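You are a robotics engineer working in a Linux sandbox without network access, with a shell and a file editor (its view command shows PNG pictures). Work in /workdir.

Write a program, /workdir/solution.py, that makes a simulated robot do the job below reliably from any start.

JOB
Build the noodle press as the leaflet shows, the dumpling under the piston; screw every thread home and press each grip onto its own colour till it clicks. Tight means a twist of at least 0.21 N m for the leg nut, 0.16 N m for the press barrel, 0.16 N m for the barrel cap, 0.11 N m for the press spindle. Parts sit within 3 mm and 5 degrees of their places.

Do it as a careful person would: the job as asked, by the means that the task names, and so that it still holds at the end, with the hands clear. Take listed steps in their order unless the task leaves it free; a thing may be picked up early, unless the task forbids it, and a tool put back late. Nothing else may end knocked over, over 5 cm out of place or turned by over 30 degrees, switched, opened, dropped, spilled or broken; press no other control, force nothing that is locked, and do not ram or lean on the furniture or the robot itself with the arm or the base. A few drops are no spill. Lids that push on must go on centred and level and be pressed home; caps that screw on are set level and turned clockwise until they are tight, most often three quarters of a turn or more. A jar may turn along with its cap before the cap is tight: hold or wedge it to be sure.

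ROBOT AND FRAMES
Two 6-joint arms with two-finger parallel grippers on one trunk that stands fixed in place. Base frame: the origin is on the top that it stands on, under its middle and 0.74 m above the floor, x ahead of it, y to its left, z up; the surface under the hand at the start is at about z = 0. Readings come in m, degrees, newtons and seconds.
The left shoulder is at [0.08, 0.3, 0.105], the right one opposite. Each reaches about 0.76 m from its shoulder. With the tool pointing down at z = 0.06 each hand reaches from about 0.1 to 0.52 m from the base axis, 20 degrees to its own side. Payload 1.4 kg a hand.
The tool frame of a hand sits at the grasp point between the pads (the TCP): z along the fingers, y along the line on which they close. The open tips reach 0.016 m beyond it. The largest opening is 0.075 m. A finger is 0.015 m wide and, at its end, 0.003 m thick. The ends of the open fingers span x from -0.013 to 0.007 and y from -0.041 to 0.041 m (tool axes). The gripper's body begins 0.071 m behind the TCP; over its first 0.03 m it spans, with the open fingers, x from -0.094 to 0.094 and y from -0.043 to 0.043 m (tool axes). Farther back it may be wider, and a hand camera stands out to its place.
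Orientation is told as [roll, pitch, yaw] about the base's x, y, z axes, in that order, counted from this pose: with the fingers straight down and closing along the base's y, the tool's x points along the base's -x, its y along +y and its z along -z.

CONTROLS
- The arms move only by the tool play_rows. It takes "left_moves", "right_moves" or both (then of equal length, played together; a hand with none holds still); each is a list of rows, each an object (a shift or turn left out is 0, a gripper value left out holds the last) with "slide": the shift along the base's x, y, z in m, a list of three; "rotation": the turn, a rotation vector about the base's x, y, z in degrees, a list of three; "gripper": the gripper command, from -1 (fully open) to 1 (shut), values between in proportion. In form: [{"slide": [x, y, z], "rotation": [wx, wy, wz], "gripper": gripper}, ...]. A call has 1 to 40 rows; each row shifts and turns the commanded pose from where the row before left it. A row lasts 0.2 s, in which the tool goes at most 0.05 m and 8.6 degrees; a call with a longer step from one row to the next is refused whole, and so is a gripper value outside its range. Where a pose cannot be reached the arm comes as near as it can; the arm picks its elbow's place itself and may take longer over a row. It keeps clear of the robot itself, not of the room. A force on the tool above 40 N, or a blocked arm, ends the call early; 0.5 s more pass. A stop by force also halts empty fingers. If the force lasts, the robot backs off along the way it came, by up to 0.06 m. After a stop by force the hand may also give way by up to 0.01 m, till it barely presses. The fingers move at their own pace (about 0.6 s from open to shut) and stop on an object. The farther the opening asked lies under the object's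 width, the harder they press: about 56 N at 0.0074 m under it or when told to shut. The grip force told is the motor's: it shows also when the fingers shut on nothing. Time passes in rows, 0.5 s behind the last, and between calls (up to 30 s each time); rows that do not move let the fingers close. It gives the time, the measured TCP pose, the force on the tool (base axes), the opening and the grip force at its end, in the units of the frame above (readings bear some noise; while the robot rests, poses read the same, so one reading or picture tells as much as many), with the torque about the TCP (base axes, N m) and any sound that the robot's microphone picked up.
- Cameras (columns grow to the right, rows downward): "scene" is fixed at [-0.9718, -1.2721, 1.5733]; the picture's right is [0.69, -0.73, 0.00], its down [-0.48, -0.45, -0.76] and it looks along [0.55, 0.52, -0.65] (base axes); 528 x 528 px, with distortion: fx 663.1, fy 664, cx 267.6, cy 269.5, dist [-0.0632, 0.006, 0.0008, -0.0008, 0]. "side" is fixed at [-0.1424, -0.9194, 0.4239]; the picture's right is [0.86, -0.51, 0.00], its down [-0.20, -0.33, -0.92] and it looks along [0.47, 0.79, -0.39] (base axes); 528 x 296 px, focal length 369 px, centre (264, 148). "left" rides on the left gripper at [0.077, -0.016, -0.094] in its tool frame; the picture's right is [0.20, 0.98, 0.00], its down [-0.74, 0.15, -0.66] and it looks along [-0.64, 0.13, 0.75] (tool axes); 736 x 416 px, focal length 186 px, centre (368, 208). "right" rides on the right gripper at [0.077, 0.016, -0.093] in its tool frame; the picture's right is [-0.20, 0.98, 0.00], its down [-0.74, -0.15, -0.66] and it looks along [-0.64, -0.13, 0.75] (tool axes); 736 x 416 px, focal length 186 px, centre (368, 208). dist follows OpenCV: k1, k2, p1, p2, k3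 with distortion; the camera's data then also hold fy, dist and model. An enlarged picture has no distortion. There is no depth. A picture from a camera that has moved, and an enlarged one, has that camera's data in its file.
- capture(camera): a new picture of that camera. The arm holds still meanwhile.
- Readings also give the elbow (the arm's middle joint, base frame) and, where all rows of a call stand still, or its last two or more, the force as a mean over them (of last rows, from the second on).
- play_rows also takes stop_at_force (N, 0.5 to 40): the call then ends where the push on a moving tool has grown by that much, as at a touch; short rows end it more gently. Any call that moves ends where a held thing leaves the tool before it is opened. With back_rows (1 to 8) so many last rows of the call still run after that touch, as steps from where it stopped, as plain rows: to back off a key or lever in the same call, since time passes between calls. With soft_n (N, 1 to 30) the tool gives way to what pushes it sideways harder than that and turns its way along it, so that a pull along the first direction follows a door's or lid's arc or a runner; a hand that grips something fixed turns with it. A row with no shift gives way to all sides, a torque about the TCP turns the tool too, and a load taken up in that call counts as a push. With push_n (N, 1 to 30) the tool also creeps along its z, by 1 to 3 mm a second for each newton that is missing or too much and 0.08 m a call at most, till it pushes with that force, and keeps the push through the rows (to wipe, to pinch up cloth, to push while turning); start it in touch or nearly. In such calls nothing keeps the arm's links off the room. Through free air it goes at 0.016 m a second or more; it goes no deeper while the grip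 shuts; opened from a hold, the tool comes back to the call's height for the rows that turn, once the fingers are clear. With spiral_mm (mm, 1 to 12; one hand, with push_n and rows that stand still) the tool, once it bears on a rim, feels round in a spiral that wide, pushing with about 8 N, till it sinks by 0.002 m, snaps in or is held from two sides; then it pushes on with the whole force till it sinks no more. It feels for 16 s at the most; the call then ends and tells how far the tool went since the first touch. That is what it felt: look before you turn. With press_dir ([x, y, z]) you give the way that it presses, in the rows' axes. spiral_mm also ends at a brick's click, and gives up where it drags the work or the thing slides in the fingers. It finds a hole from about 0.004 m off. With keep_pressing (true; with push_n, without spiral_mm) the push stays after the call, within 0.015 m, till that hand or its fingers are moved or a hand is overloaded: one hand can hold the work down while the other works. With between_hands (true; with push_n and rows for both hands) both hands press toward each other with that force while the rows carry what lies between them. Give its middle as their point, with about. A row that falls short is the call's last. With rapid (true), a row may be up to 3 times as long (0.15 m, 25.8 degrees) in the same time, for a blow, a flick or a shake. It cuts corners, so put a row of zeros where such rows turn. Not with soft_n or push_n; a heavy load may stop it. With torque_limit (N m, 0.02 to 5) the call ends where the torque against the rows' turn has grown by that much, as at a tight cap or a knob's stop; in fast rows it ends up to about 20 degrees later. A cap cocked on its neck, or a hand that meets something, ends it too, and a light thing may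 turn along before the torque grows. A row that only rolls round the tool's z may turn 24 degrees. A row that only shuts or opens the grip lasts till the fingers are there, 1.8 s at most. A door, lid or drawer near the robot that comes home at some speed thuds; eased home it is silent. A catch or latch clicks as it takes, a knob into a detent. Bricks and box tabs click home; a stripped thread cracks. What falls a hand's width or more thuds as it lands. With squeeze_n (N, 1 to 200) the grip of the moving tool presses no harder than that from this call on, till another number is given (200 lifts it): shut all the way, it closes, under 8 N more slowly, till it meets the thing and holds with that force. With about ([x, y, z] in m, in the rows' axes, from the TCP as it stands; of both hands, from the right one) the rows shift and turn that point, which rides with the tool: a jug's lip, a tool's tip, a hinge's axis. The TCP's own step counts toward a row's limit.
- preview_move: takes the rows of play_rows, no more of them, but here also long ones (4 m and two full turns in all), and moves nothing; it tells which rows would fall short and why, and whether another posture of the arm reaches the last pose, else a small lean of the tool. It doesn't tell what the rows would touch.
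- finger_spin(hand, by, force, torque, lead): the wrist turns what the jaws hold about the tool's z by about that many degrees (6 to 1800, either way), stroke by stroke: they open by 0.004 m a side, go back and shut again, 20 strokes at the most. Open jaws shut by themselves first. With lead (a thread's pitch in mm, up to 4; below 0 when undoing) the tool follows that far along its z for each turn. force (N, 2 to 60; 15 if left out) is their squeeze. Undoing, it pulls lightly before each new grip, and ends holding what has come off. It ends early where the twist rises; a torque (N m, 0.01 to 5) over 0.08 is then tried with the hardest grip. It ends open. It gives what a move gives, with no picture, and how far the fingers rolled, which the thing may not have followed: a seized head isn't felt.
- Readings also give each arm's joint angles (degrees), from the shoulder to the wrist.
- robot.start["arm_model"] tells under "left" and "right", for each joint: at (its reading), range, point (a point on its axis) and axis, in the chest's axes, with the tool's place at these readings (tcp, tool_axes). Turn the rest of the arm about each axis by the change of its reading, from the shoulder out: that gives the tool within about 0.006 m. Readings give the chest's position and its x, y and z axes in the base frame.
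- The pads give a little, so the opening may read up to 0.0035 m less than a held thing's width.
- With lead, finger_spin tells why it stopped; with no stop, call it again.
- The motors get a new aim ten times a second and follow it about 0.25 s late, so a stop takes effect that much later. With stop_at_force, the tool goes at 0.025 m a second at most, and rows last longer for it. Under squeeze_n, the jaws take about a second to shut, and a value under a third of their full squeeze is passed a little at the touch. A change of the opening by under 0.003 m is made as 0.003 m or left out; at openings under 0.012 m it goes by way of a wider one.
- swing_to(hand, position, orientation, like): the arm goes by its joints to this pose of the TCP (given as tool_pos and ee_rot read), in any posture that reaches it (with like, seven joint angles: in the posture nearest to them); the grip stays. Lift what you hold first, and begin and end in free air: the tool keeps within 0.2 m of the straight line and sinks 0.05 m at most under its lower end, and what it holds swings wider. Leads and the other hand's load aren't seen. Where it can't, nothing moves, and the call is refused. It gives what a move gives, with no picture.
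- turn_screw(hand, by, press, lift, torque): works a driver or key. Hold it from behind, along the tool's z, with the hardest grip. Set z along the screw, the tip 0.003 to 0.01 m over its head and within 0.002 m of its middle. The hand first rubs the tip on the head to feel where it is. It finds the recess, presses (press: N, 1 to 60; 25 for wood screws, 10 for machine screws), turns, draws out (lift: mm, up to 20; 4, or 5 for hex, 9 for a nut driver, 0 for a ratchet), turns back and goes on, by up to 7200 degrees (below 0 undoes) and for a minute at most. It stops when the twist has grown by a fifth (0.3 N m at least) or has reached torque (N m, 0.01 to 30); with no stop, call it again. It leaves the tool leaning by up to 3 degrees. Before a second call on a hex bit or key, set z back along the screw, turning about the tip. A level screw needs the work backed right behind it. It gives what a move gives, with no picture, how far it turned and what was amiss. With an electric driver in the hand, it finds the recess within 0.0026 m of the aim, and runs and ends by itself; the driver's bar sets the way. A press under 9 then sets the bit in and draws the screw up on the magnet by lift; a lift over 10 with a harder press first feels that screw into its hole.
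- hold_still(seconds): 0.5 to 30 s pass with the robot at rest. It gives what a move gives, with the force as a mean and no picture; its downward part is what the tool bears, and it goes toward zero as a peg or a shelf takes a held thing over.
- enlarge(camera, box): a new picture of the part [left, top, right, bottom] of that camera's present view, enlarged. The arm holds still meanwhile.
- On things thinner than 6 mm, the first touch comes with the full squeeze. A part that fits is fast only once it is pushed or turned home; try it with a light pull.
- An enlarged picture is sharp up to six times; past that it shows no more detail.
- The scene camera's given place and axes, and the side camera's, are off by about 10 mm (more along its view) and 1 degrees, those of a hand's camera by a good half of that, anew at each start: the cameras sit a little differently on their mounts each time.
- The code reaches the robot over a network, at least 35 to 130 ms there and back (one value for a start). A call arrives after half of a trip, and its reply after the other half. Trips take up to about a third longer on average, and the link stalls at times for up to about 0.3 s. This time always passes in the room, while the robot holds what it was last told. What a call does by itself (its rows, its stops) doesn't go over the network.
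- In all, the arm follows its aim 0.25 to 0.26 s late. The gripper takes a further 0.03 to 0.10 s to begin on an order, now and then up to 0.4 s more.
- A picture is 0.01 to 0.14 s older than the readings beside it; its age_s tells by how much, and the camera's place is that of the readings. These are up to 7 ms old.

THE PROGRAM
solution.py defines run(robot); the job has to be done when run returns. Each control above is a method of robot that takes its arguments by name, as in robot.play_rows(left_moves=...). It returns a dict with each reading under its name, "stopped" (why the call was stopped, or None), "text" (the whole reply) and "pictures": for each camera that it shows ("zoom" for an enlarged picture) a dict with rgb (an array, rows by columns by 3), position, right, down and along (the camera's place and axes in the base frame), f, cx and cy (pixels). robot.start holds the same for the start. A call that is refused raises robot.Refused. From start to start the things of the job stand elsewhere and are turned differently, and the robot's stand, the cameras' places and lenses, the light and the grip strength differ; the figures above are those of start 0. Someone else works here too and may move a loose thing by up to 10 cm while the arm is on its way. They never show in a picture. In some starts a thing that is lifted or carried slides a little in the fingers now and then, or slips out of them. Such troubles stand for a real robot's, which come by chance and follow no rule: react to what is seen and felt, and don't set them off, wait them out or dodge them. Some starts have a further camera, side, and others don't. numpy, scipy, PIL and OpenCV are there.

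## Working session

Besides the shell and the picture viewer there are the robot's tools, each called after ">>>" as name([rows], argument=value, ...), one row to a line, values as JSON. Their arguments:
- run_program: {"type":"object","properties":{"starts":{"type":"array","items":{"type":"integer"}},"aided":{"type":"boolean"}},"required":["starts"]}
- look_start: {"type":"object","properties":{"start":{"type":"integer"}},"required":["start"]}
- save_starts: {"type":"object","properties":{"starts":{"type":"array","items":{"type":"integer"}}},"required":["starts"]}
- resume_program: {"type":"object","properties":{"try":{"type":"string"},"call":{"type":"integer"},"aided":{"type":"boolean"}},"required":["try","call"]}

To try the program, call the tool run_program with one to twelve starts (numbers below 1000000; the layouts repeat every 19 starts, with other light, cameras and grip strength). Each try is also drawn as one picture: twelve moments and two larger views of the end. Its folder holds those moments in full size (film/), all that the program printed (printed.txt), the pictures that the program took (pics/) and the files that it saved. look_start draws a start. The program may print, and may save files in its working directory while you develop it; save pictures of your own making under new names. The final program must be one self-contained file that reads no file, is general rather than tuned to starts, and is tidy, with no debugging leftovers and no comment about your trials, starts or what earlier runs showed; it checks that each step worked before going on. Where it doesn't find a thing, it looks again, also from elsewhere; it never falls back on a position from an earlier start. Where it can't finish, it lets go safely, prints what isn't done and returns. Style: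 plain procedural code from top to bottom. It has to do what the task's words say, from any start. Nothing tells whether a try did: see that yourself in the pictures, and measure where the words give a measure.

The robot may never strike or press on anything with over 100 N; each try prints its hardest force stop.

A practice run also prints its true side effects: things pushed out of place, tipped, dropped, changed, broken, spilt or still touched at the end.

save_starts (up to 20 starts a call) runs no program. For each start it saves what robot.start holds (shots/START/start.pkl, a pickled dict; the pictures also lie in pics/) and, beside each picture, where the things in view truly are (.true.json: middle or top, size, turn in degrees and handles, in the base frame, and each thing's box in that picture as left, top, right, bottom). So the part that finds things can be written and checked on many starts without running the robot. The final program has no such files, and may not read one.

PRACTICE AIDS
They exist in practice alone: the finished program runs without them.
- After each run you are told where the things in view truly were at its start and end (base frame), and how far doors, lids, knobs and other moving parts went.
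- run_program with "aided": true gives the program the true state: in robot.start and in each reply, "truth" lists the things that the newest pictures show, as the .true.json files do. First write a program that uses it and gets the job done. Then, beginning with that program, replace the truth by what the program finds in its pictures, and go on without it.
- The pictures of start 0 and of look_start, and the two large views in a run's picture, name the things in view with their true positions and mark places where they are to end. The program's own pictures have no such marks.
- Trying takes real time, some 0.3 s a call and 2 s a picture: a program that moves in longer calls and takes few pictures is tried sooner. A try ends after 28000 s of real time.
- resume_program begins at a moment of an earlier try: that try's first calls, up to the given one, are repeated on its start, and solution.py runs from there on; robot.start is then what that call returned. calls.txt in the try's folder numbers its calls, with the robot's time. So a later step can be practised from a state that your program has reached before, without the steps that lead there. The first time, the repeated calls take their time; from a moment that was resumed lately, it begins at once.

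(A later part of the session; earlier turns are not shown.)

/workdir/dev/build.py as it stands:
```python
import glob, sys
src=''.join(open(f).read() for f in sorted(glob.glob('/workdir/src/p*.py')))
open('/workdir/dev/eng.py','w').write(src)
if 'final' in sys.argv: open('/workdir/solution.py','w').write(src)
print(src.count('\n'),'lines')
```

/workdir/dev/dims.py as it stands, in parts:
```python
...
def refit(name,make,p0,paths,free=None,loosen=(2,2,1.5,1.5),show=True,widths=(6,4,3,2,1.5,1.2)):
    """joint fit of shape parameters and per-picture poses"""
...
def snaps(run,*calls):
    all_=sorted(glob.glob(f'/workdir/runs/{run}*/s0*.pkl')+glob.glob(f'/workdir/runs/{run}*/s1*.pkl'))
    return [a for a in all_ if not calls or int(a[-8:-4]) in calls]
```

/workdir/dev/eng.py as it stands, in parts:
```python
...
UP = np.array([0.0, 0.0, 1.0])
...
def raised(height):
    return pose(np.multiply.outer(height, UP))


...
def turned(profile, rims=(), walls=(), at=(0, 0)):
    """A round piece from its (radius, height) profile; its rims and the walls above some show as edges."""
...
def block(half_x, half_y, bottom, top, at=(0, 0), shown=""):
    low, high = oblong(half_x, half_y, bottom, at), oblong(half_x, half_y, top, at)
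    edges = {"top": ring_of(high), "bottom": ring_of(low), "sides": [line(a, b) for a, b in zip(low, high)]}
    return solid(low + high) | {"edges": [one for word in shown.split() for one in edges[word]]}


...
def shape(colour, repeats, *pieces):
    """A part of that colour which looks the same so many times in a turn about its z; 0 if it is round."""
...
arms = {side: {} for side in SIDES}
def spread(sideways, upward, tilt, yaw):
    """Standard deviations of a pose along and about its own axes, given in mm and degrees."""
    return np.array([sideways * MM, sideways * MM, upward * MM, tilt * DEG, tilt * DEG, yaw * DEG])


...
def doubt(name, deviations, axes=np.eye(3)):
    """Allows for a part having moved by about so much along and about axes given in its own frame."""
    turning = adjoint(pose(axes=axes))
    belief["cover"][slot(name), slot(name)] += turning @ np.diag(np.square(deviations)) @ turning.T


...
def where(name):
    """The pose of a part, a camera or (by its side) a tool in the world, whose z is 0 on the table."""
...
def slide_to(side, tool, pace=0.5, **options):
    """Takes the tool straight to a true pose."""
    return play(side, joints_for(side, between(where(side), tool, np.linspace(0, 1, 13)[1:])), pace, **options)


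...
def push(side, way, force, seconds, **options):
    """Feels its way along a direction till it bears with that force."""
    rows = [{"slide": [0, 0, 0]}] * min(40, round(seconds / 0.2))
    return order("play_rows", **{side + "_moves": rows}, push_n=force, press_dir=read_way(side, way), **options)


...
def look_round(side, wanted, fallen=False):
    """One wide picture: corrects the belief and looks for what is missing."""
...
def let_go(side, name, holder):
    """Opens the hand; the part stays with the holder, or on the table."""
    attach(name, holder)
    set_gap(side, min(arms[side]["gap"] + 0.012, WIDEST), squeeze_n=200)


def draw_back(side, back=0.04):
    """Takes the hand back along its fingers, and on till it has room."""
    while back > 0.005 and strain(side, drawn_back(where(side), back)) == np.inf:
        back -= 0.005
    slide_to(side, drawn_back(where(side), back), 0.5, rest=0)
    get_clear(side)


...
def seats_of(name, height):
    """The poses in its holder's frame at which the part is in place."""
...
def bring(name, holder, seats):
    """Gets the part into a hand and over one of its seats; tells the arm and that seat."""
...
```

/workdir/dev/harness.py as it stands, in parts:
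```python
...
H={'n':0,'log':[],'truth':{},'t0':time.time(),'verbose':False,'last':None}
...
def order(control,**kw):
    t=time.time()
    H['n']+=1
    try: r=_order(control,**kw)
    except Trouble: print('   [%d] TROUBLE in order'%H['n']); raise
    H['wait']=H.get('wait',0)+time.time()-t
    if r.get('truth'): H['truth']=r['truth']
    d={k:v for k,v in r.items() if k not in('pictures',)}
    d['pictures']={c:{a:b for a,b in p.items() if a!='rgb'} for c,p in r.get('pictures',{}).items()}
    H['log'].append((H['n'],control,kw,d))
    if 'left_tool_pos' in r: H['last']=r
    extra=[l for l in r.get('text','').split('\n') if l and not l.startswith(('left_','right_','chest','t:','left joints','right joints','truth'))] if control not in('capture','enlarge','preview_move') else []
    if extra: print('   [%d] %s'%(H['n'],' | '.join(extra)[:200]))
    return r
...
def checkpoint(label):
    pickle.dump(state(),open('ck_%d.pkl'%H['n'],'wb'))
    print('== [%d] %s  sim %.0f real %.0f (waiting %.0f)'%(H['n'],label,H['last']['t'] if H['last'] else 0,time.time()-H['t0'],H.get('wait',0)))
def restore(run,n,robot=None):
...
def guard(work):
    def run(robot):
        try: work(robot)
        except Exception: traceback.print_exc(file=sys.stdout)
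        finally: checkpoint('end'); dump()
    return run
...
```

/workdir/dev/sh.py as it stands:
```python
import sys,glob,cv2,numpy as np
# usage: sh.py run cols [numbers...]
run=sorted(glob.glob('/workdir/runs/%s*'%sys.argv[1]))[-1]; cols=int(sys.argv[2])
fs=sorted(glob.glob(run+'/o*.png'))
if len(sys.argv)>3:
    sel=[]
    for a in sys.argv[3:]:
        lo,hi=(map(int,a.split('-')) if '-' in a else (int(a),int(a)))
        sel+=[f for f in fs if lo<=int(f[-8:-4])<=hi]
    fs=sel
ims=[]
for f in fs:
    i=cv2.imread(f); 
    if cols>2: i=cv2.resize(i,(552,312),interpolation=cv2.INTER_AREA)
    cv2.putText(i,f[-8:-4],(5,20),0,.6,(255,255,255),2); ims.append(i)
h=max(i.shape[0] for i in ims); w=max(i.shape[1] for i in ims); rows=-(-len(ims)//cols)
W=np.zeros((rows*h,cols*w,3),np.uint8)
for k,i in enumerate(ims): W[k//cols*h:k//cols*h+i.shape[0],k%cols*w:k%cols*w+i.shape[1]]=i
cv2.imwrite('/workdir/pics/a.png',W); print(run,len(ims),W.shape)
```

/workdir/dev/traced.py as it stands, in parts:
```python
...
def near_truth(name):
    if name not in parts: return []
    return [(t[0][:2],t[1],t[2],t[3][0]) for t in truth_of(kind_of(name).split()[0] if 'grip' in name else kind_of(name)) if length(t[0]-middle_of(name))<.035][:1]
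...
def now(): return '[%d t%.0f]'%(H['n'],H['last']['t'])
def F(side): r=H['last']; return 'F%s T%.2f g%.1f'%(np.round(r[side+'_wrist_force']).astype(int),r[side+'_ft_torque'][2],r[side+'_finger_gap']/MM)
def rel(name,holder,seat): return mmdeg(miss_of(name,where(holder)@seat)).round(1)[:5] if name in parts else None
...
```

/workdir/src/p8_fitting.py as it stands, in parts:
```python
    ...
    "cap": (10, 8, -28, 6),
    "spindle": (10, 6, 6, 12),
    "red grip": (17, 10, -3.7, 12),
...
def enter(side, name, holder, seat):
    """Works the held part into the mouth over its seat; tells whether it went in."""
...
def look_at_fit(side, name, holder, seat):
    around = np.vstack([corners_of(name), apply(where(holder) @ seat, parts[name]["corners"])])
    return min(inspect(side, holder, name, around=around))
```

View /workdir/pics/leaf.png

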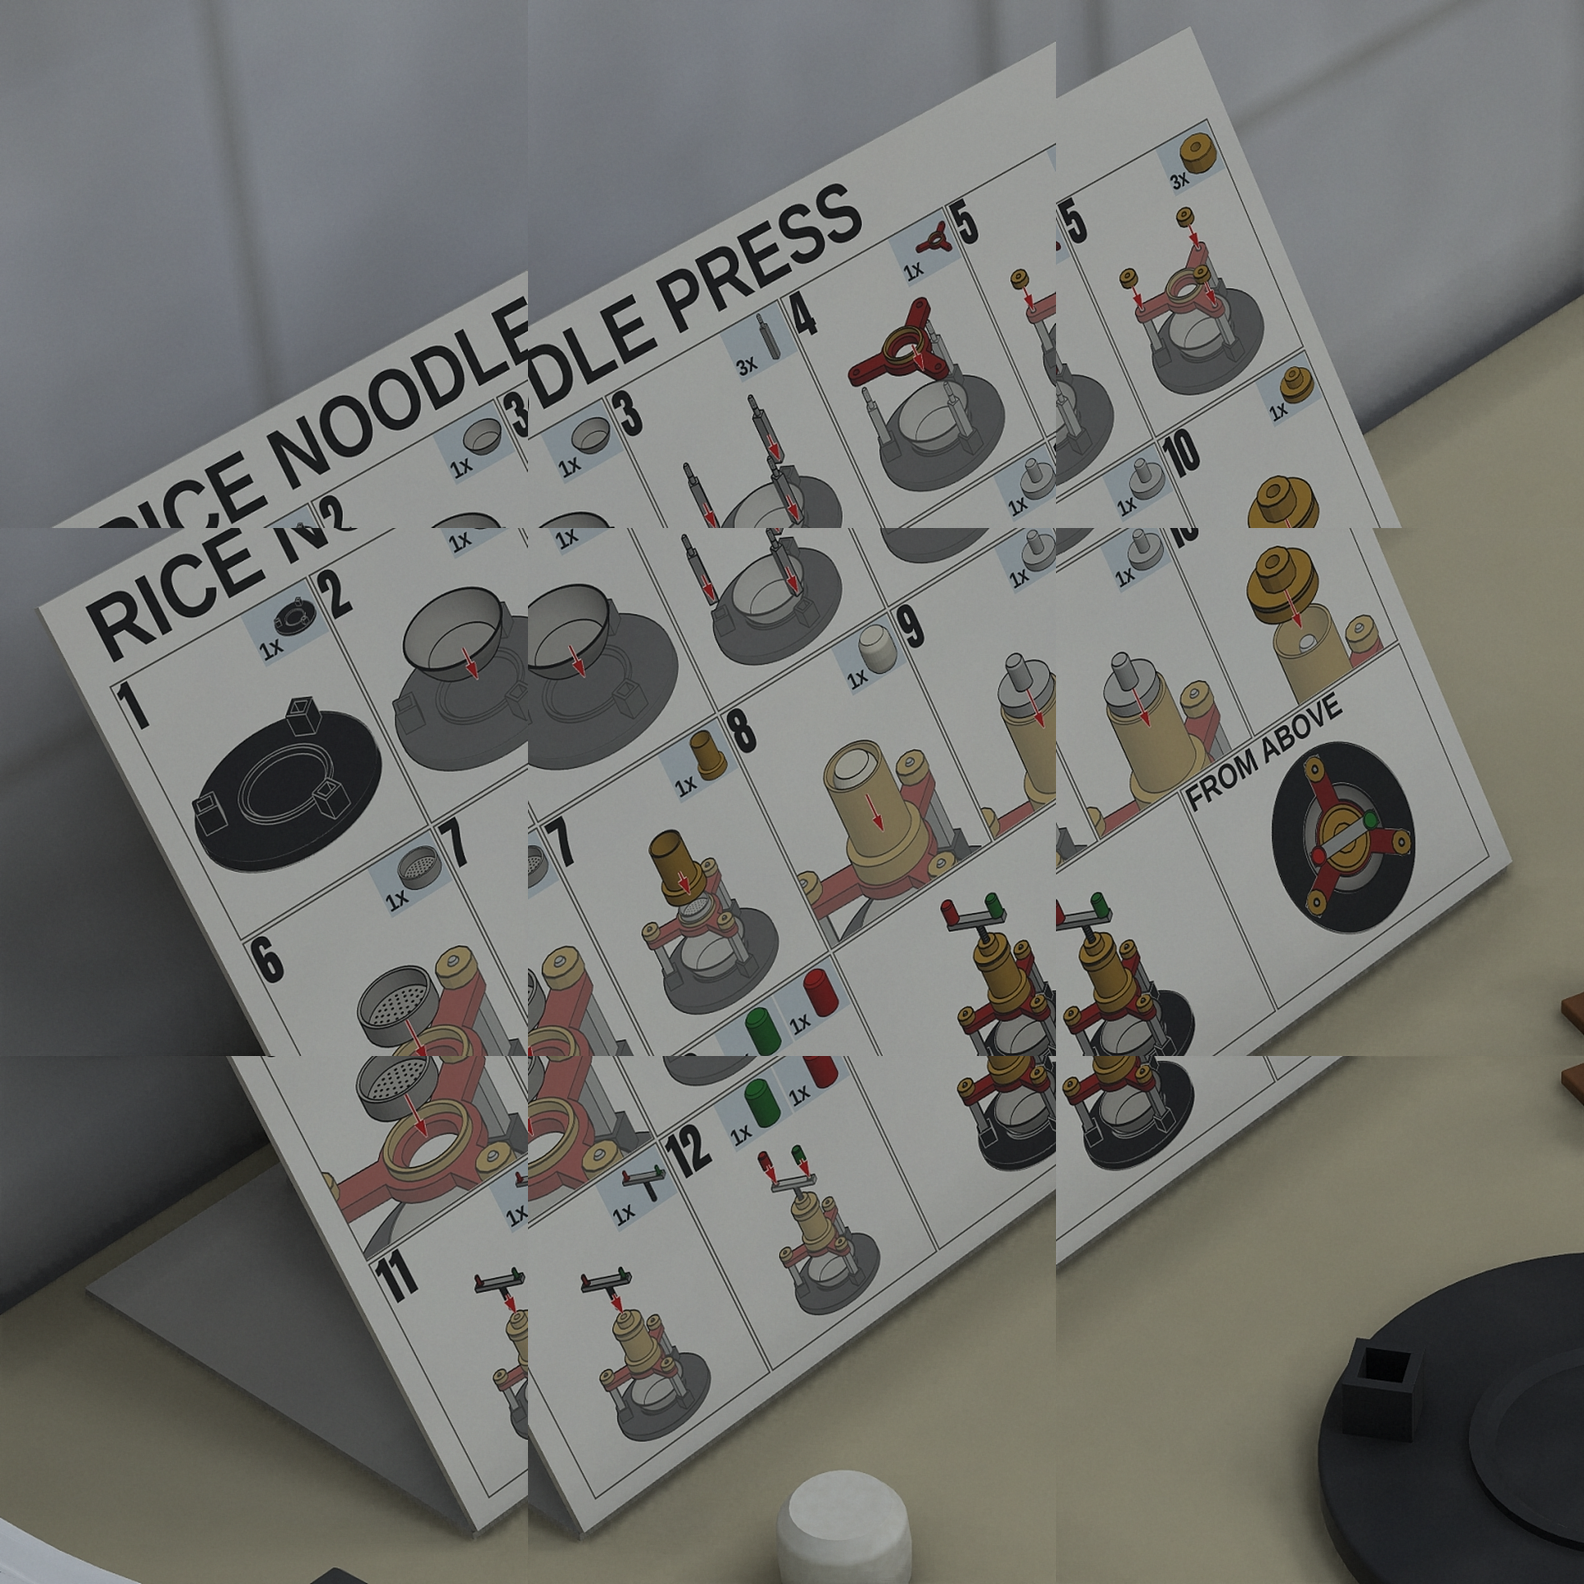

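View /workdir/runs/046_start0/film.png

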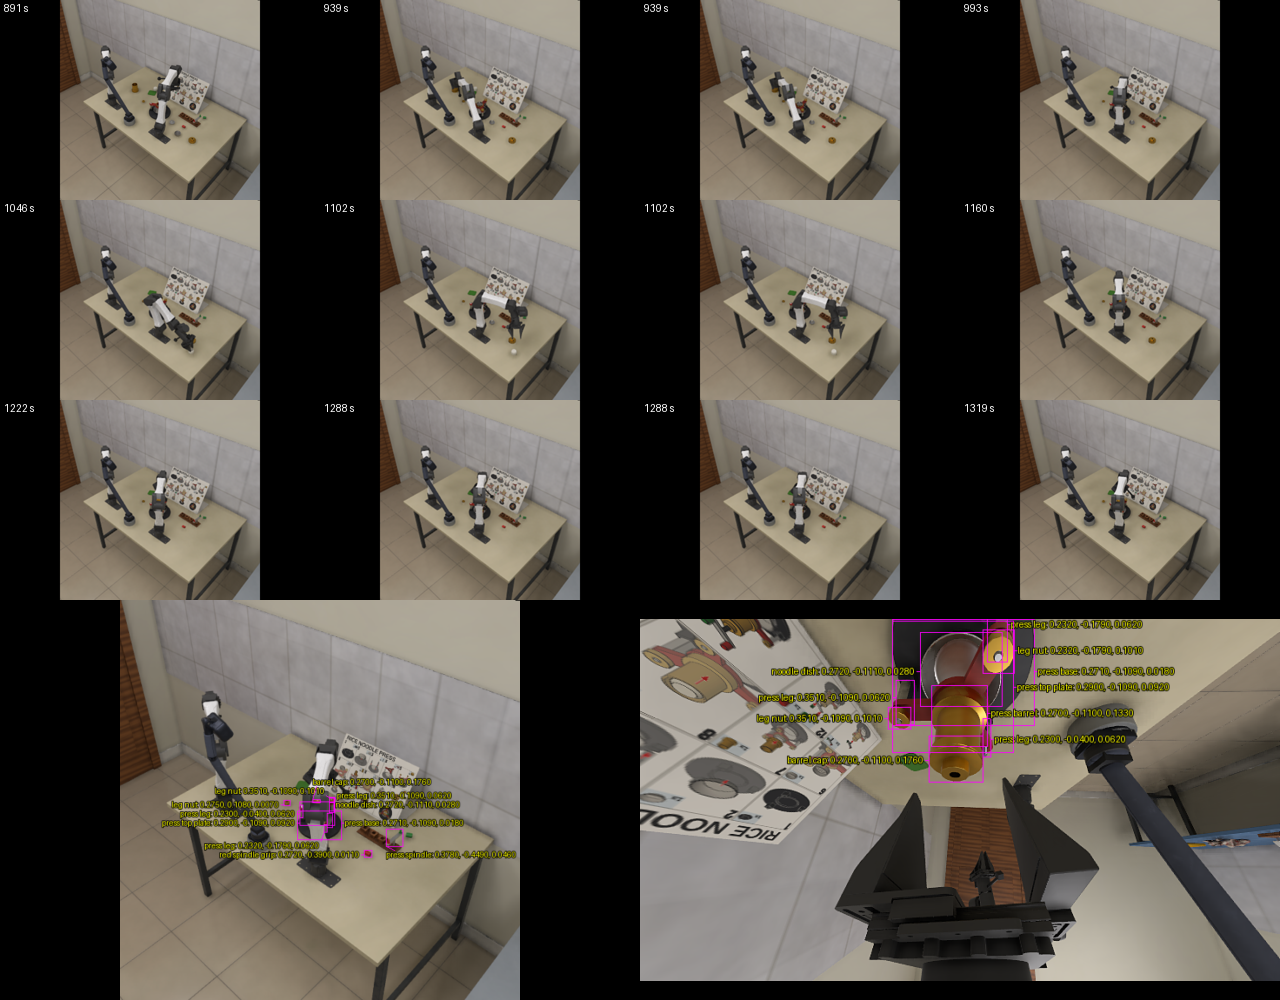

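```bash
cd /workdir; cp -r src /workdir/dev/src_bak_0710; sed -i 's/"spindle": (10, 6, 6, 12),/"spindle": (26, 20, 6, 12),/' src/p8_fitting.py; python dev/build.py
cat > solution.py <<'E'
import sys; sys.path.insert(0,'/workdir/dev')
from traced import *
def work(robot):
    restore('046',974,robot); H['show']=1
    for t in H['truth']: print(t['name'],t['centre'],t['foot_top_z'],t['tilt'])
    look_round('right',[])
    seats=seats_of('spindle',1)
    side,seat=eng.bring('spindle','cap',seats)
    checkpoint('over')
    ok=eng.enter(side,'spindle','cap',seat)
    checkpoint('entered')
    for i in range(8):
        slide_to(side,raised(-.003)@where(side),.1,rest=0)
        print(now(),rel('spindle','cap',seat),F(side),near_truth('spindle'))
        if arms[side]['force'][2]>8: break
    eng.look_at_fit(side,'spindle','cap',seat)
run=guard(work)
E
```

```text
2028 lines
```

>>> resume_program(try="046_start0", call=974, aided=true)

```text
start 0: the program ran to its end; ended at 1380 s after 42 calls; force stops 5, the hardest at 65 N; side effects: np screw is still touched; picture: runs/047_start0/film.png
truly, at the start (base frame, m): press base middle [0.271, -0.11, 0.018], turned -90.0 degrees; noodle dish middle [0.197, 0.315, 0.014], turned 89.0 degrees; press leg middle [0.377, -0.289, 0.054], turned -90.0 degrees; press leg middle [0.377, -0.339, 0.054], turned -90.0 degrees; press leg middle [0.377, -0.389, 0.054], turned -90.0 degrees; press top plate middle [0.161, 0.113, 0.009], turned -107.0 degrees; noodle die middle [0.176, -0.401, 0.008], turned -166.0 degrees; rice dumpling middle [0.484, 0.149, 0.02], turned 95.0 degrees; press piston middle [0.246, -0.279, 0.015], turned -157.0 degrees; leg nut middle [0.416, -0.161, 0.007], turned 70.0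 degrees; leg nut middle [0.004, -0.213, 0.007], turned 132.0 degrees; leg nut middle [0.032, -0.11, 0.007], turned -141.0 degrees; press barrel middle [0.343, 0.299, 0.039], turned 100.0 degrees; barrel cap middle [0.2, -0.536, 0.014], turned -172.0 degrees; press spindle middle [0.377, -0.449, 0.046], turned 0.0 degrees; red spindle grip middle [0.272, -0.39, 0.011], turned -85.0 degrees
truly, at the end (base frame, m): press base middle [0.271, -0.109, 0.018], turned -90.0 degrees; noodle dish middle [0.272, -0.11, 0.028], turned 83.0 degrees; press leg middle [0.231, -0.178, 0.062], turned -31.0 degrees; press leg middle [0.351, -0.109, 0.062], turned -93.0 degrees; press leg middle [0.231, -0.04, 0.062], turned -61.0 degrees; press top plate middle [0.29, -0.109, 0.093], turned -90.0 degrees; noodle die middle [0.271, -0.109, 0.102], turned -32.0 degrees; rice dumpling middle [0.484, 0.149, 0.02], turned 95.0 degrees; press piston middle [0.246, -0.279, 0.015], turned -157.0 degrees; leg nut middle [0.231, -0.178, 0.101], turned 117.0 degrees; leg nut middle [0.351, -0.109, 0.101], turned 69.0 degrees; leg nut middle [0.275, 0.108, 0.007], turned -131.0 degrees; press barrel middle [0.355, 0.258, 0.039], turned 119.0 degrees; barrel cap middle [0.2, -0.536, 0.014], turned -172.0 degrees; press spindle middle [0.27, -0.11, 0.199], turned 77.0 degrees; red spindle grip middle [0.272, -0.39, 0.011], turned -85.0 degrees
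 [988] stops so far: 5, the hardest at 65 N
   [989] stops so far: 5, the hardest at 65 N
   [990] spindle 0.76
   [991] stops so far: 5, the hardest at 65 N
   [992] stops so far: 5, the hardest at 65 N
   [993] stops so far: 5, the hardest at 65 N
   [994] stops so far: 5, the hardest at 65 N
   [995] stops so far: 5, the hardest at 65 N
   [996] spindle 0.79
   [997] stops so far: 5, the hardest at 65 N
   [998] spindle 0.71
   [999] stops so far: 5, the hardest at 65 N
   [1000] stops so far: 5, the hardest at 65 N
== [1000] over  sim 1364 real 228 (waiting 15)
   [1001] cap 0.06 spindle 0.80
   [1001 t1364] fit 0.06 [-1.1  7.4 39.3  0.4 -0.2] [-2.   7.  39.2  0.2 -0.2] F[ 0 -1  0] T0.03 g15.5 [([0.264, -0.111], 79.0, 0, 0.203)]
   [1002] stops so far: 5, the hardest at 65 N
   [1003] stops so far: 5, the hardest at 65 N
   [1004] stops so far: 5, the hardest at 65 N
   [1005] stops so far: 5, the hardest at 65 N
   [1006] stops so far: 5, the hardest at 65 N
   [1007] stops so far: 5, the hardest at 65 N
   [1007 t1372] entered [ 3.9 -2.6 22.1 -0.9  0.1] F[-3  0 -4] T-0.04 g15.5
== [1007] entered  sim 1372 real 235 (waiting 21)
   [1008] stops so far: 5, the hardest at 65 N
[1008 t1373] [ 3.4 -1.2 20.3 -0.6  0.2] F[1 1 0] T-0.04 g15.5 [([0.272, -0.108], 77.0, 1, 0.183)]
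   [1009] stops so far: 5, the hardest at 65 N
[1009 t1374] [ 1.7  0.7 15.1 -0.   0.7] F[2 0 1] T-0.06 g15.5 [([0.27, -0.109], 77.0, 1, 0.177)]
   [1010] stops so far: 5, the hardest at 65 N
[1010 t1375] [ 1.   0.6 11.7  0.   0.8] F[1 0 0] T-0.04 g15.5 [([0.27, -0.109], 77.0, 1, 0.174)]
   [1011] stops so far: 5, the hardest at 65 N
[1011 t1376] [0.9 0.8 8.4 0.  0.8] F[2 1 1] T-0.04 g15.5 [([0.27, -0.109], 77.0, 1, 0.171)]
   [1012] stops so far: 5, the hardest at 65 N
[1012 t1377] [1.2 0.8 5.4 0.1 0.8] F[2 1 1] T-0.03 g15.5 [([0.27, -0.109], 77.0, 1, 0.167)]
   [1013] stops so far: 5, the hardest at 65 N
[1013 t1378] [0.6 0.6 2.8 0.  0.8] F[2 1 0] T-0.04 g15.5 [([0.27, -0.11], 77.0, 1, 0.165)]
   [1014] stops so far: 5, the hardest at 65 N
[1014 t1378] [ 0.4  0.9 -0.6  0.1  0.8] F[3 1 2] T-0.04 g15.5 [([0.269, -0.11], 77.0, 1, 0.162)]
   [1015] stops so far: 5, the hardest at 65 N
[1015 t1380] [ 0.5  0.4 -3.6  0.   0.8] F[2 1 1] T-0.04 g15.5 [([0.27, -0.11], 77.0, 1, 0.159)]
   [1016] cap 0.06 spindle 0.78
   [1016 t1380] fit 0.06 [ 0.5  0.4 -3.6  0.   0.8] [ 0.1  0.4 -4.   0.1  0.9] F[2 1 1] T-0.04 g15.5 [([0.27, -0.11], 77.0, 1, 0.159)]
== [1016] end  sim 1380 real 241 (waiting 27)
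```

```bash
cd /workdir; sed -i "s/'right joints','truth'))/'right joints','truth','stops so far'))/" dev/harness.py
cat > solution.py <<'E'
import sys; sys.path.insert(0,'/workdir/dev')
from traced import *
def work(robot):
    restore('011',110,robot); H['show']=1
    for name in ('red grip','green grip'):
        seats=seats_of(name,62)
        side,seat=eng.bring(name,'spindle',seats)
        ok=eng.enter(side,name,'spindle',seat)
        for i in range(10):
            slide_to(side,raised(-.003)@where(side),.1,rest=0)
            print(now(),rel(name,'spindle',seat),F(side),near_truth(name))
            if arms[side]['force'][2]>6: break
        checkpoint('entered')
        for f in (6,12,20,30):
            r=push(side,-UP,f,2.0)
            print(now(),f,rel(name,'spindle',seat),F(side),near_truth(name),[k for k in r if 'left' not in k and 'right' not in k])
            if 'click' in r['text']: print(r['text'][-400:]); break
        eng.look_at_fit(side,name,'spindle',seat)
        let_go(side,name,'spindle'); draw_back(side); doubt(name,spread(1,1,1,1))
        eng.look_at_fit(side,name,'spindle',seat)
run=guard(work)
E
```

```text
(no output)
```

>>> resume_program(try="011_start0", call=110, aided=true)

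```text
start 0: the program ran to its end; ended at 277 s after 112 calls; force stops 4, the hardest at 48 N; side effects: none; picture: runs/048_start0/film.png
truly, at the start (base frame, m): press base middle [0.271, -0.11, 0.018], turned -90.0 degrees; noodle dish middle [0.197, 0.315, 0.014], turned 89.0 degrees; press leg middle [0.377, -0.289, 0.054], turned -90.0 degrees; press leg middle [0.377, -0.339, 0.054], turned -90.0 degrees; press leg middle [0.377, -0.389, 0.054], turned -90.0 degrees; press top plate middle [0.161, 0.113, 0.009], turned -107.0 degrees; noodle die middle [0.176, -0.401, 0.008], turned -166.0 degrees; rice dumpling middle [0.484, 0.149, 0.02], turned 95.0 degrees; press piston middle [0.246, -0.279, 0.015], turned -157.0 degrees; leg nut middle [0.416, -0.161, 0.007], turned 70.0 degrees; leg nut middle [0.004, -0.213, 0.007], turned 132.0 degrees; leg nut middle [0.032, -0.11, 0.007], turned -141.0 degrees; press barrel middle [0.343, 0.299, 0.039], turned 100.0 degrees; barrel cap middle [0.2, -0.536, 0.014], turned -172.0 degrees; press spindle middle [0.377, -0.449, 0.046], turned 0.0 degrees; red spindle grip middle [0.272, -0.39, 0.011], turned -85.0 degrees
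truly, at the end (base frame, m): press base middle [0.271, -0.11, 0.018], turned -90.0 degrees; noodle dish middle [0.197, 0.315, 0.014], turned 89.0 degrees; press leg middle [0.39, -0.29, 0.054], turned -88.0 degrees; press leg middle [0.392, -0.34, 0.054], turned -87.0 degrees; press leg middle [0.393, -0.39, 0.054], turned -88.0 degrees; press top plate middle [0.161, 0.113, 0.009], turned -107.0 degrees; noodle die middle [0.176, -0.401, 0.008], turned -166.0 degrees; rice dumpling middle [0.484, 0.149, 0.02], turned 95.0 degrees; press piston middle [0.246, -0.279, 0.015], turned -157.0 degrees; leg nut middle [0.416, -0.161, 0.007], turned 70.0 degrees; leg nut middle [0.004, -0.213, 0.007], turned 132.0 degrees; leg nut middle [0.032, -0.11, 0.007], turned -141.0 degrees; press barrel middle [0.343, 0.299, 0.039], turned 100.0 degrees; barrel cap middle [0.2, -0.536, 0.014], turned -172.0 degrees; press spindle middle [0.393, -0.451, 0.046], turned 13.0 degrees; red spindle grip middle [0.349, -0.46, 0.078], turned 134.0 degrees
0.96 green grip 0.98 leaflet 1.00 rack 0.17
   [160] green grip 0.67
   [165] green grip 0.60
   [171] green grip 0.80
   [173] green grip 0.76
[173 t216] set down green grip
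   [176] green grip 0.74
   [182] green grip 0.71
[182 t228] take green grip right cost 0.77 placing 0.26 tilt 68 [ 0.047 -0.517  0.01 ]
   [185] spindle 0.69 cap 0.90 leg 3 0.80 die 0.80 green grip 0.93 red grip 0.97 rack 0.73
   [186] green grip 0.84
   [191] green grip 0.63
   [194] green grip 0.62
   [196] green grip 0.56
   [200] spindle 0.65 green grip 0.58
   [200 t248] fit 0.58 [ 5.6  1.2 30.4 -0.4 -1.8] [  0.1 -10.   22.3   7.3  -2.9] F[-2  0  1] T0.02 g19.4 []
   [206 t255] entered [ 4.9 -1.4 12.8 -0.1 -1. ] F[0 0 3] T0.05 g19.4
[207 t256] [ 4.5 -2.3 12.3 -0.7 -0.7] F[ 0 -1  4] T0.07 g19.4 []
[208 t257] [ 4.1 -3.5 11.4 -1.3 -0.7] F[1 0 4] T0.00 g19.4 []
[209 t258] [ 4.1 -4.4 10.7 -1.7 -0.7] F[1 0 4] T-0.01 g19.4 []
[210 t259] [ 4.2 -5.7  9.6 -2.2 -0.7] F[0 0 4] T0.02 g19.4 []
[211 t260] [ 4.5 -6.6  8.4 -2.6 -0.7] F[1 0 4] T0.03 g19.4 []
[212 t261] [ 4.2 -8.4  8.2 -3.2 -0.7] F[0 0 6] T0.07 g19.4 []
[213 t262] [ 3.9 -9.2  8.5 -4.  -0.7] F[0 0 7] T0.00 g19.4 []
== [213] entered  sim 262 real 160 (waiting 92)
[214 t265] 6 [ 3.9 -9.7  8.8 -4.2 -0.7] F[0 1 8] T0.04 g19.4 [] ['stopped', 'text', 't', 'chest position', 'chest axes', 'stops so far', 'truth', 'pictures']
[215 t268] 12 [  4.4 -17.4  10.6  -8.3  -1.3] F[-2  0 11] T0.04 g19.4 [] ['stopped', 'text', 't', 'chest position', 'chest axes', 'stops so far', 'truth', 'pictures']
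[216 t270] 20 [  5.2 -25.7  10.4 -13.8  -2.2] F[-5  2 18] T0.17 g19.4 [] ['stopped', 'text', 't', 'chest position', 'chest axes', 'stops so far', 'truth', 'pictures']
   [217] stopped in row 9 (right hand): the force on the tool passed its limit at 48 N (the readings are from after the stop); the commanded pose is now the measured one
[217 t273] 30 [  6.2 -37.4  22.  -21.8  -5.4] F[-4  0 24] T0.43 g19.4 [] ['stopped', 'text', 't', 'chest position', 'chest axes', 'stops so far', 'truth', 'pictures']
   [218] spindle 0.62
   [218 t273] fit 0.00 [  6.2 -37.4  22.  -21.8  -5.4] [  5.4 -37.3  21.  -21.3  -5.1] F[-4  0 24] T0.43 g19.4 []
   [219] stopped in row 1 (right hand): the arm was blocked (hand on something outside); the commanded pose is now the measured one
   [222] spindle 0.43 green grip 0.00
   [222 t277] fit 0.00 [  5.4 -37.3  21.  -21.3  -5.1] [  4.8 -35.3  20.9 -21.4  -5. ] F[ 3 -1  0] T0.05 g31.3 []
== [222] end  sim 277 real 176 (waiting 107)
```

```bash
cd /workdir; head -c 4500 runs/048*/printed.txt; python dev/sh.py 048 3 125-222
```

```text
[110 t147] take red grip right cost 1.52 placing 0.88 tilt 75 [ 0.266 -0.395  0.01 ]
   [113] spindle 0.75 leg 3 0.96 leg 2 0.87 leg 1 0.88 plate 0.91 die 0.75 piston 0.76 red grip 0.85 green grip 0.82 nut 3 0.91 leaflet 0.61 rack 0.58
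   [114] red grip 0.97
   [119] red grip 0.70
   [124] red grip 0.75
   [126] red grip 0.75
   [131] spindle 0.66 red grip 0.91
   [131 t172] fit 0.66 [ 4.5  2.2 27.8 -0.2 -0.7] [ 3.6  3.3 26.1  0.1 -0.7] F[-2  0 -1] T0.05 g19.6 [([0.333, -0.444], 133.0, 1, 0.093)]
   [137 t180] entered [ 2.7  0.7  9.5  0.8 -0.2] F[0 0 2] T0.04 g19.6
[138 t181] [ 1.8 -0.7  8.6  0.4 -0.1] F[0 1 2] T0.02 g19.6 [([0.336, -0.446], 132.0, 1, 0.076)]
[139 t182] [ 2.6 -0.3  5.2  0.2 -0.2] F[0 0 1] T0.02 g19.6 [([0.336, -0.446], 132.0, 1, 0.072)]
[140 t183] [ 2.6 -0.8  2.5  0.2 -0.1] F[ 1 -1  0] T0.01 g19.6 [([0.336, -0.446], 132.0, 1, 0.069)]
[141 t184] [ 2.  -2.3  2.2 -0.5 -0.1] F[-2  0  3] T0.02 g19.6 [([0.337, -0.447], 132.0, 1, 0.069)]
[142 t185] [ 1.5 -3.6  1.7 -1.1 -0.1] F[-1  0  4] T0.00 g19.6 [([0.338, -0.448], 131.0, 2, 0.069)]
[143 t186] [ 1.1 -4.6  1.2 -1.7 -0. ] F[-3  0  4] T0.04 g19.6 [([0.338, -0.449], 131.0, 2, 0.068)]
[144 t187] [ 1.2 -6.1  0.8 -2.2 -0. ] F[-2  1  6] T0.02 g19.6 [([0.339, -0.45], 131.0, 3, 0.068)]
[145 t188] [ 0.2 -7.2  0.2 -2.7 -0. ] F[-2  1  5] T0.03 g19.6 [([0.34, -0.452], 131.0, 3, 0.067)]
[146 t189] [-0.3 -8.3 -0.4 -3.4  0. ] F[-3  1  5] T0.00 g19.6 [([0.34, -0.453], 131.0, 4, 0.067)]
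[147 t190] [-1.  -9.4 -0.9 -3.9  0.1] F[-3  2  6] T0.05 g19.6 [([0.341, -0.454], 131.0, 5, 0.066)]
== [147] entered  sim 190 real 96 (waiting 35)
[148 t192] 6 [ -1.8 -10.9  -2.1  -4.6   0.1] F[-2 -1  6] T0.01 g19.6 [([0.341, -0.456], 130.0, 5, 0.065)] ['stopped', 'text', 't', 'chest position', 'chest axes', 'truth', 'pictures']
   [149] stopped in row 5 (right hand): the force on the tool passed its limit at 48 N (the readings are from after the stop); the commanded pose is now the measured one
[149 t194] 12 [ -1.5 -13.4  -2.3  -5.9   0.2] F[ 1 -1 -1] T0.02 g19.6 [([0.343, -0.456], 131.0, 6, 0.063)] ['stopped', 'text', 't', 'chest position', 'chest axes', 'stops so far', 'truth', 'pictures']
   [150] stopped in row 3 (right hand): the force on the tool passed its limit at 46 N (the readings are from after the stop); the commanded pose is now the measured one
[150 t196] 20 [ -1.9 -11.8  -1.8  -6.    0.2] F[ 0  0 -1] T0.04 g19.6 [([0.342, -0.455], 131.0, 6, 0.064)] ['stopped', 'text', 't', 'chest position', 'chest axes', 'stops so far', 'truth', 'pictures']
   [151] stopped in row 3 (right hand): the force on the tool passed its limit at 48 N (the readings are from after the stop); the commanded pose is now the measured one
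[151 t197] 30 [ -1.4 -11.   -1.3  -6.2   0.2] F[-1  1  2] T0.11 g19.6 [([0.341, -0.454], 131.0, 7, 0.064)] ['stopped', 'text', 't', 'chest position', 'chest axes', 'stops so far', 'truth', 'pictures']
   [152] spindle 0.28 red grip 0.70
   [152 t197] fit 0.28 [ -1.4 -11.   -1.3  -6.2   0.2] [ -1.1 -11.1  -2.3  -8.3  -1.6] F[-1  1  2] T0.11 g19.6 [([0.341, -0.454], 131.0, 7, 0.064)]
   [156] spindle 0.18 red grip 0.81
   [156 t200] fit 0.18 [ -1.1 -11.1  -2.3  -8.3  -1.6] [ -3.7 -13.2  -0.3  -7.8  -0.6] F[ 0  0 -2] T-0.03 g31.5 [([0.341, -0.454], 131.0, 7, 0.062)]
[156 t200] take green grip right cost 1.83 placing 1.10 tilt 98 [ 0.472 -0.435  0.01 ]
   [159] spindle 0.62 red grip 0.96 green grip 0.98 leaflet 1.00 rack 0.17
   [160] green grip 0.67
   [165] green grip 0.60
   [171] green grip 0.80
   [173] green grip 0.76
[173 t216] set down green grip
   [176] green grip 0.74
   [182] green grip 0.71
[182 t228] take green grip right cost 0.77 placing 0.26 tilt 68 [ 0.047 -0.517  0.01 ]
   [185] spindle 0.69 cap 0.90 leg 3 0.80 die 0.80 green grip 0.93 red grip 0.97 rack 0.73
   [186] green grip 0.84
   [191] green grip 0.63
   [194] green grip 0.62
   [196] green grip 0.56
   [200] spindle 0.65 green grip 0.58
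   [200 t248] fit 0.58 [ 5.6  1.2 30.4 -0.4 -1.8] [  0.1 -10.   22.3   7.3  -2.9] F[-2  0  1] T0.02 g19.4 []
   [206 t255] entered [ 4.9 -1.4 12.8 -0.1 -1. ] F[0 0 3] T0.05 g19.4
[207 t256] [ 4.5 -2.3 12.3 -0.7 -0.7] F[ 0 -1  4] T0.07 g19.4 []
[208 t257] [ 4.1 -3.5 11.4 -1.3 -0.7] F[1 0 4] T0.00 g19.4 []
[209 t258] [ 4.1 -4.4 10.7 -1.7 -0.7] F[1 0 4] T-0.01 g19.4 []
[210 t259] [ 4.2 -5.7  9.6 -2.2 -0.7] F[0 0 4] T0.02 g19.4 []
[211 t260] [ 4.5 -6.6  8.4 -2.6 -0.7] F[1 0 4] T0.03 g19.4 []
[212 t261] [ 4.2 -8.4  8.2 -3.2 -0.7] F[0 0 6] T0.07 g19.4 []
[213 t262] [ 3.9 -9./workdir/runs/048_start0 19 (2184, 1656, 3)
```

View /workdir/pics/a.png

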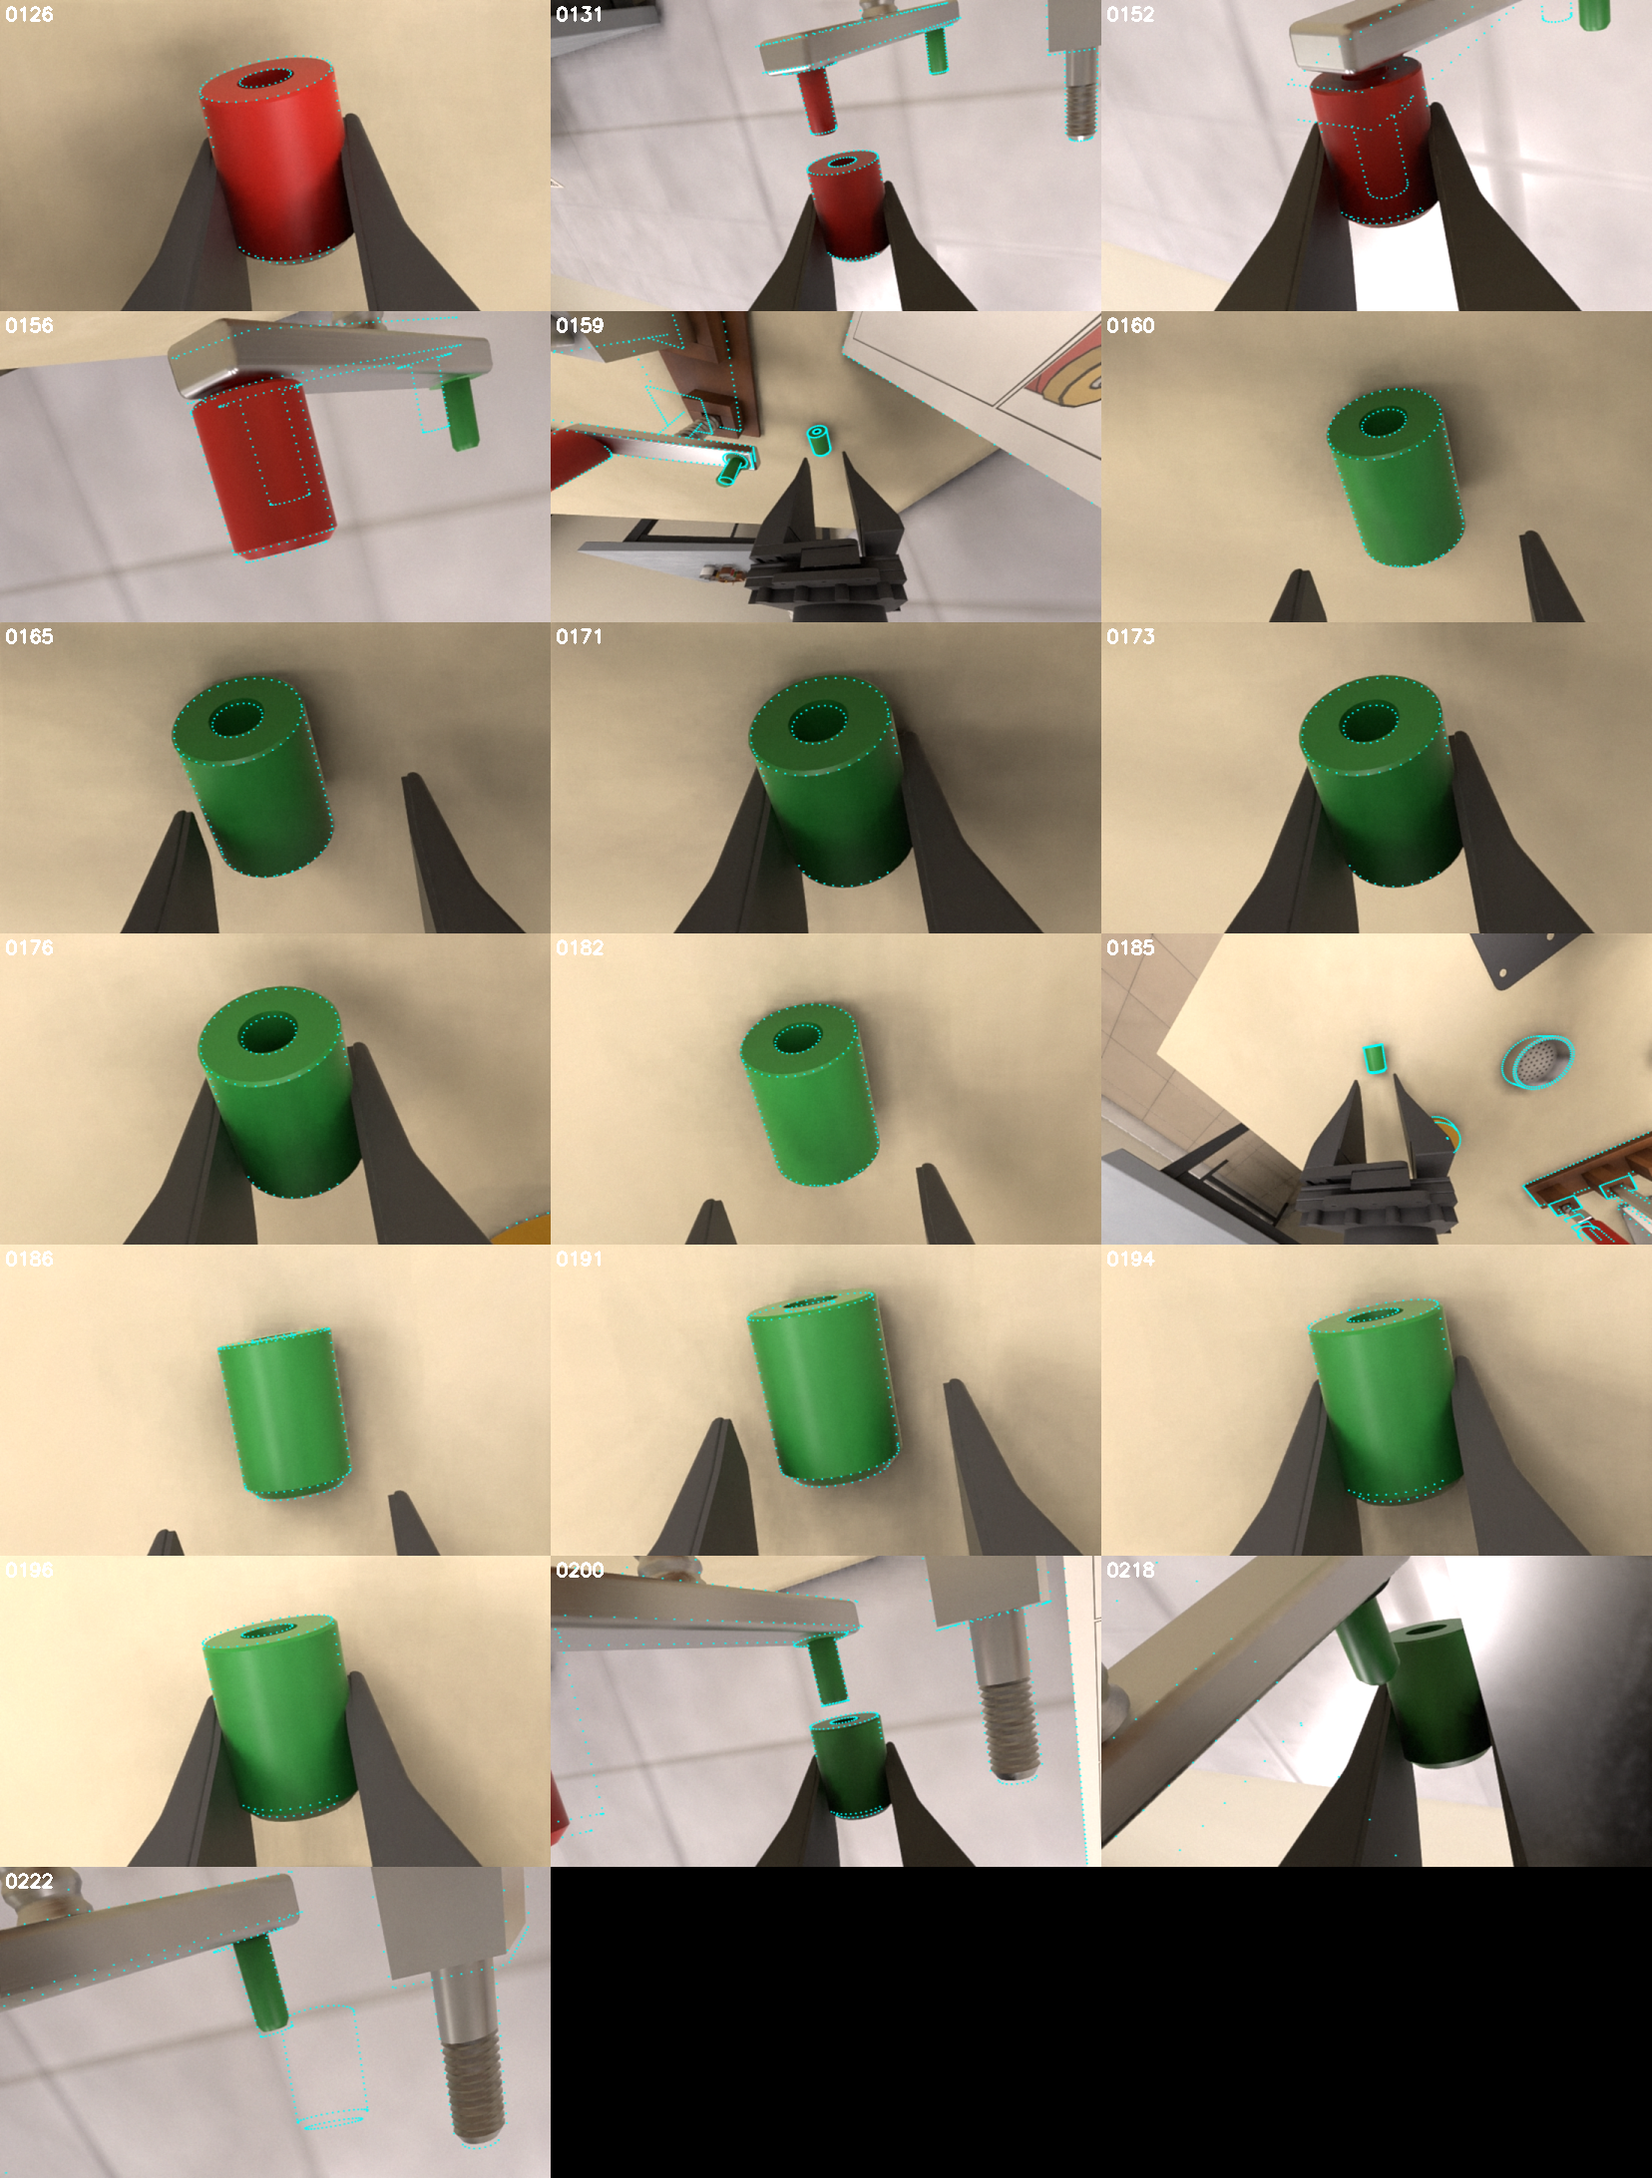

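```bash
cd /workdir/dev; cat > t10.py <<'E'
from dims import *
def grip(c):
    return lambda ri,r,h1,r2,h: shape(c,0,turned([(ri,20),(ri,0),(r,0),(r,h1),(r2,h),(0,h)],(1,2,3,4),(2,)))
refit('red grip',grip('red'),[4,10.2,26,8.3,28],snaps('048',114,119,124,126,131),free=(0,1,2,3),show=False)
refit('green grip',grip('green'),[4,10.2,26,8.3,28],snaps('048',160,165,171,173,176,182,186,191,194,196),free=(0,1,2,3),show=False)
def sp(L,w,z0,z1,rr,rg,hr,hg,x,c):
    return shape("pale",1,block(L,w,z0,z1,shown="top bottom"),turned([(0,0),(6,0),(6,54)],(),(1,)),
     *[turned([(c,z1),(c,62),(r,62),(r,h),(0,h)],(1,3),(2,),(xx,0)) for xx,r,h in ((-x,rr,hr),(x,rg,hg))])
refit('spindle',sp,[52,8,54,60.5,3.7,3,79,79,42,7.2],snaps('047',990,996,998,1001,1016)+snaps('048',131,200)+snaps('047')[1:3])
E
python t10.py
```

```text
red grip [ 4.31 10.19 25.99  8.08 28.  ] good [0.96 0.94 0.91 0.92 0.94]
green grip [ 4.41 10.42 26.01  8.36 28.  ] good [0.73 0.77 0.75 0.75 0.78 0.91 0.94 0.76 0.9  0.72]
spindle [52.43  7.74 53.29 60.54  3.77  3.78 79.34 79.41 42.85  7.38] good [0.7  0.72 0.74 0.8  0.7  0.74 0.55 0.82 0.79]
```

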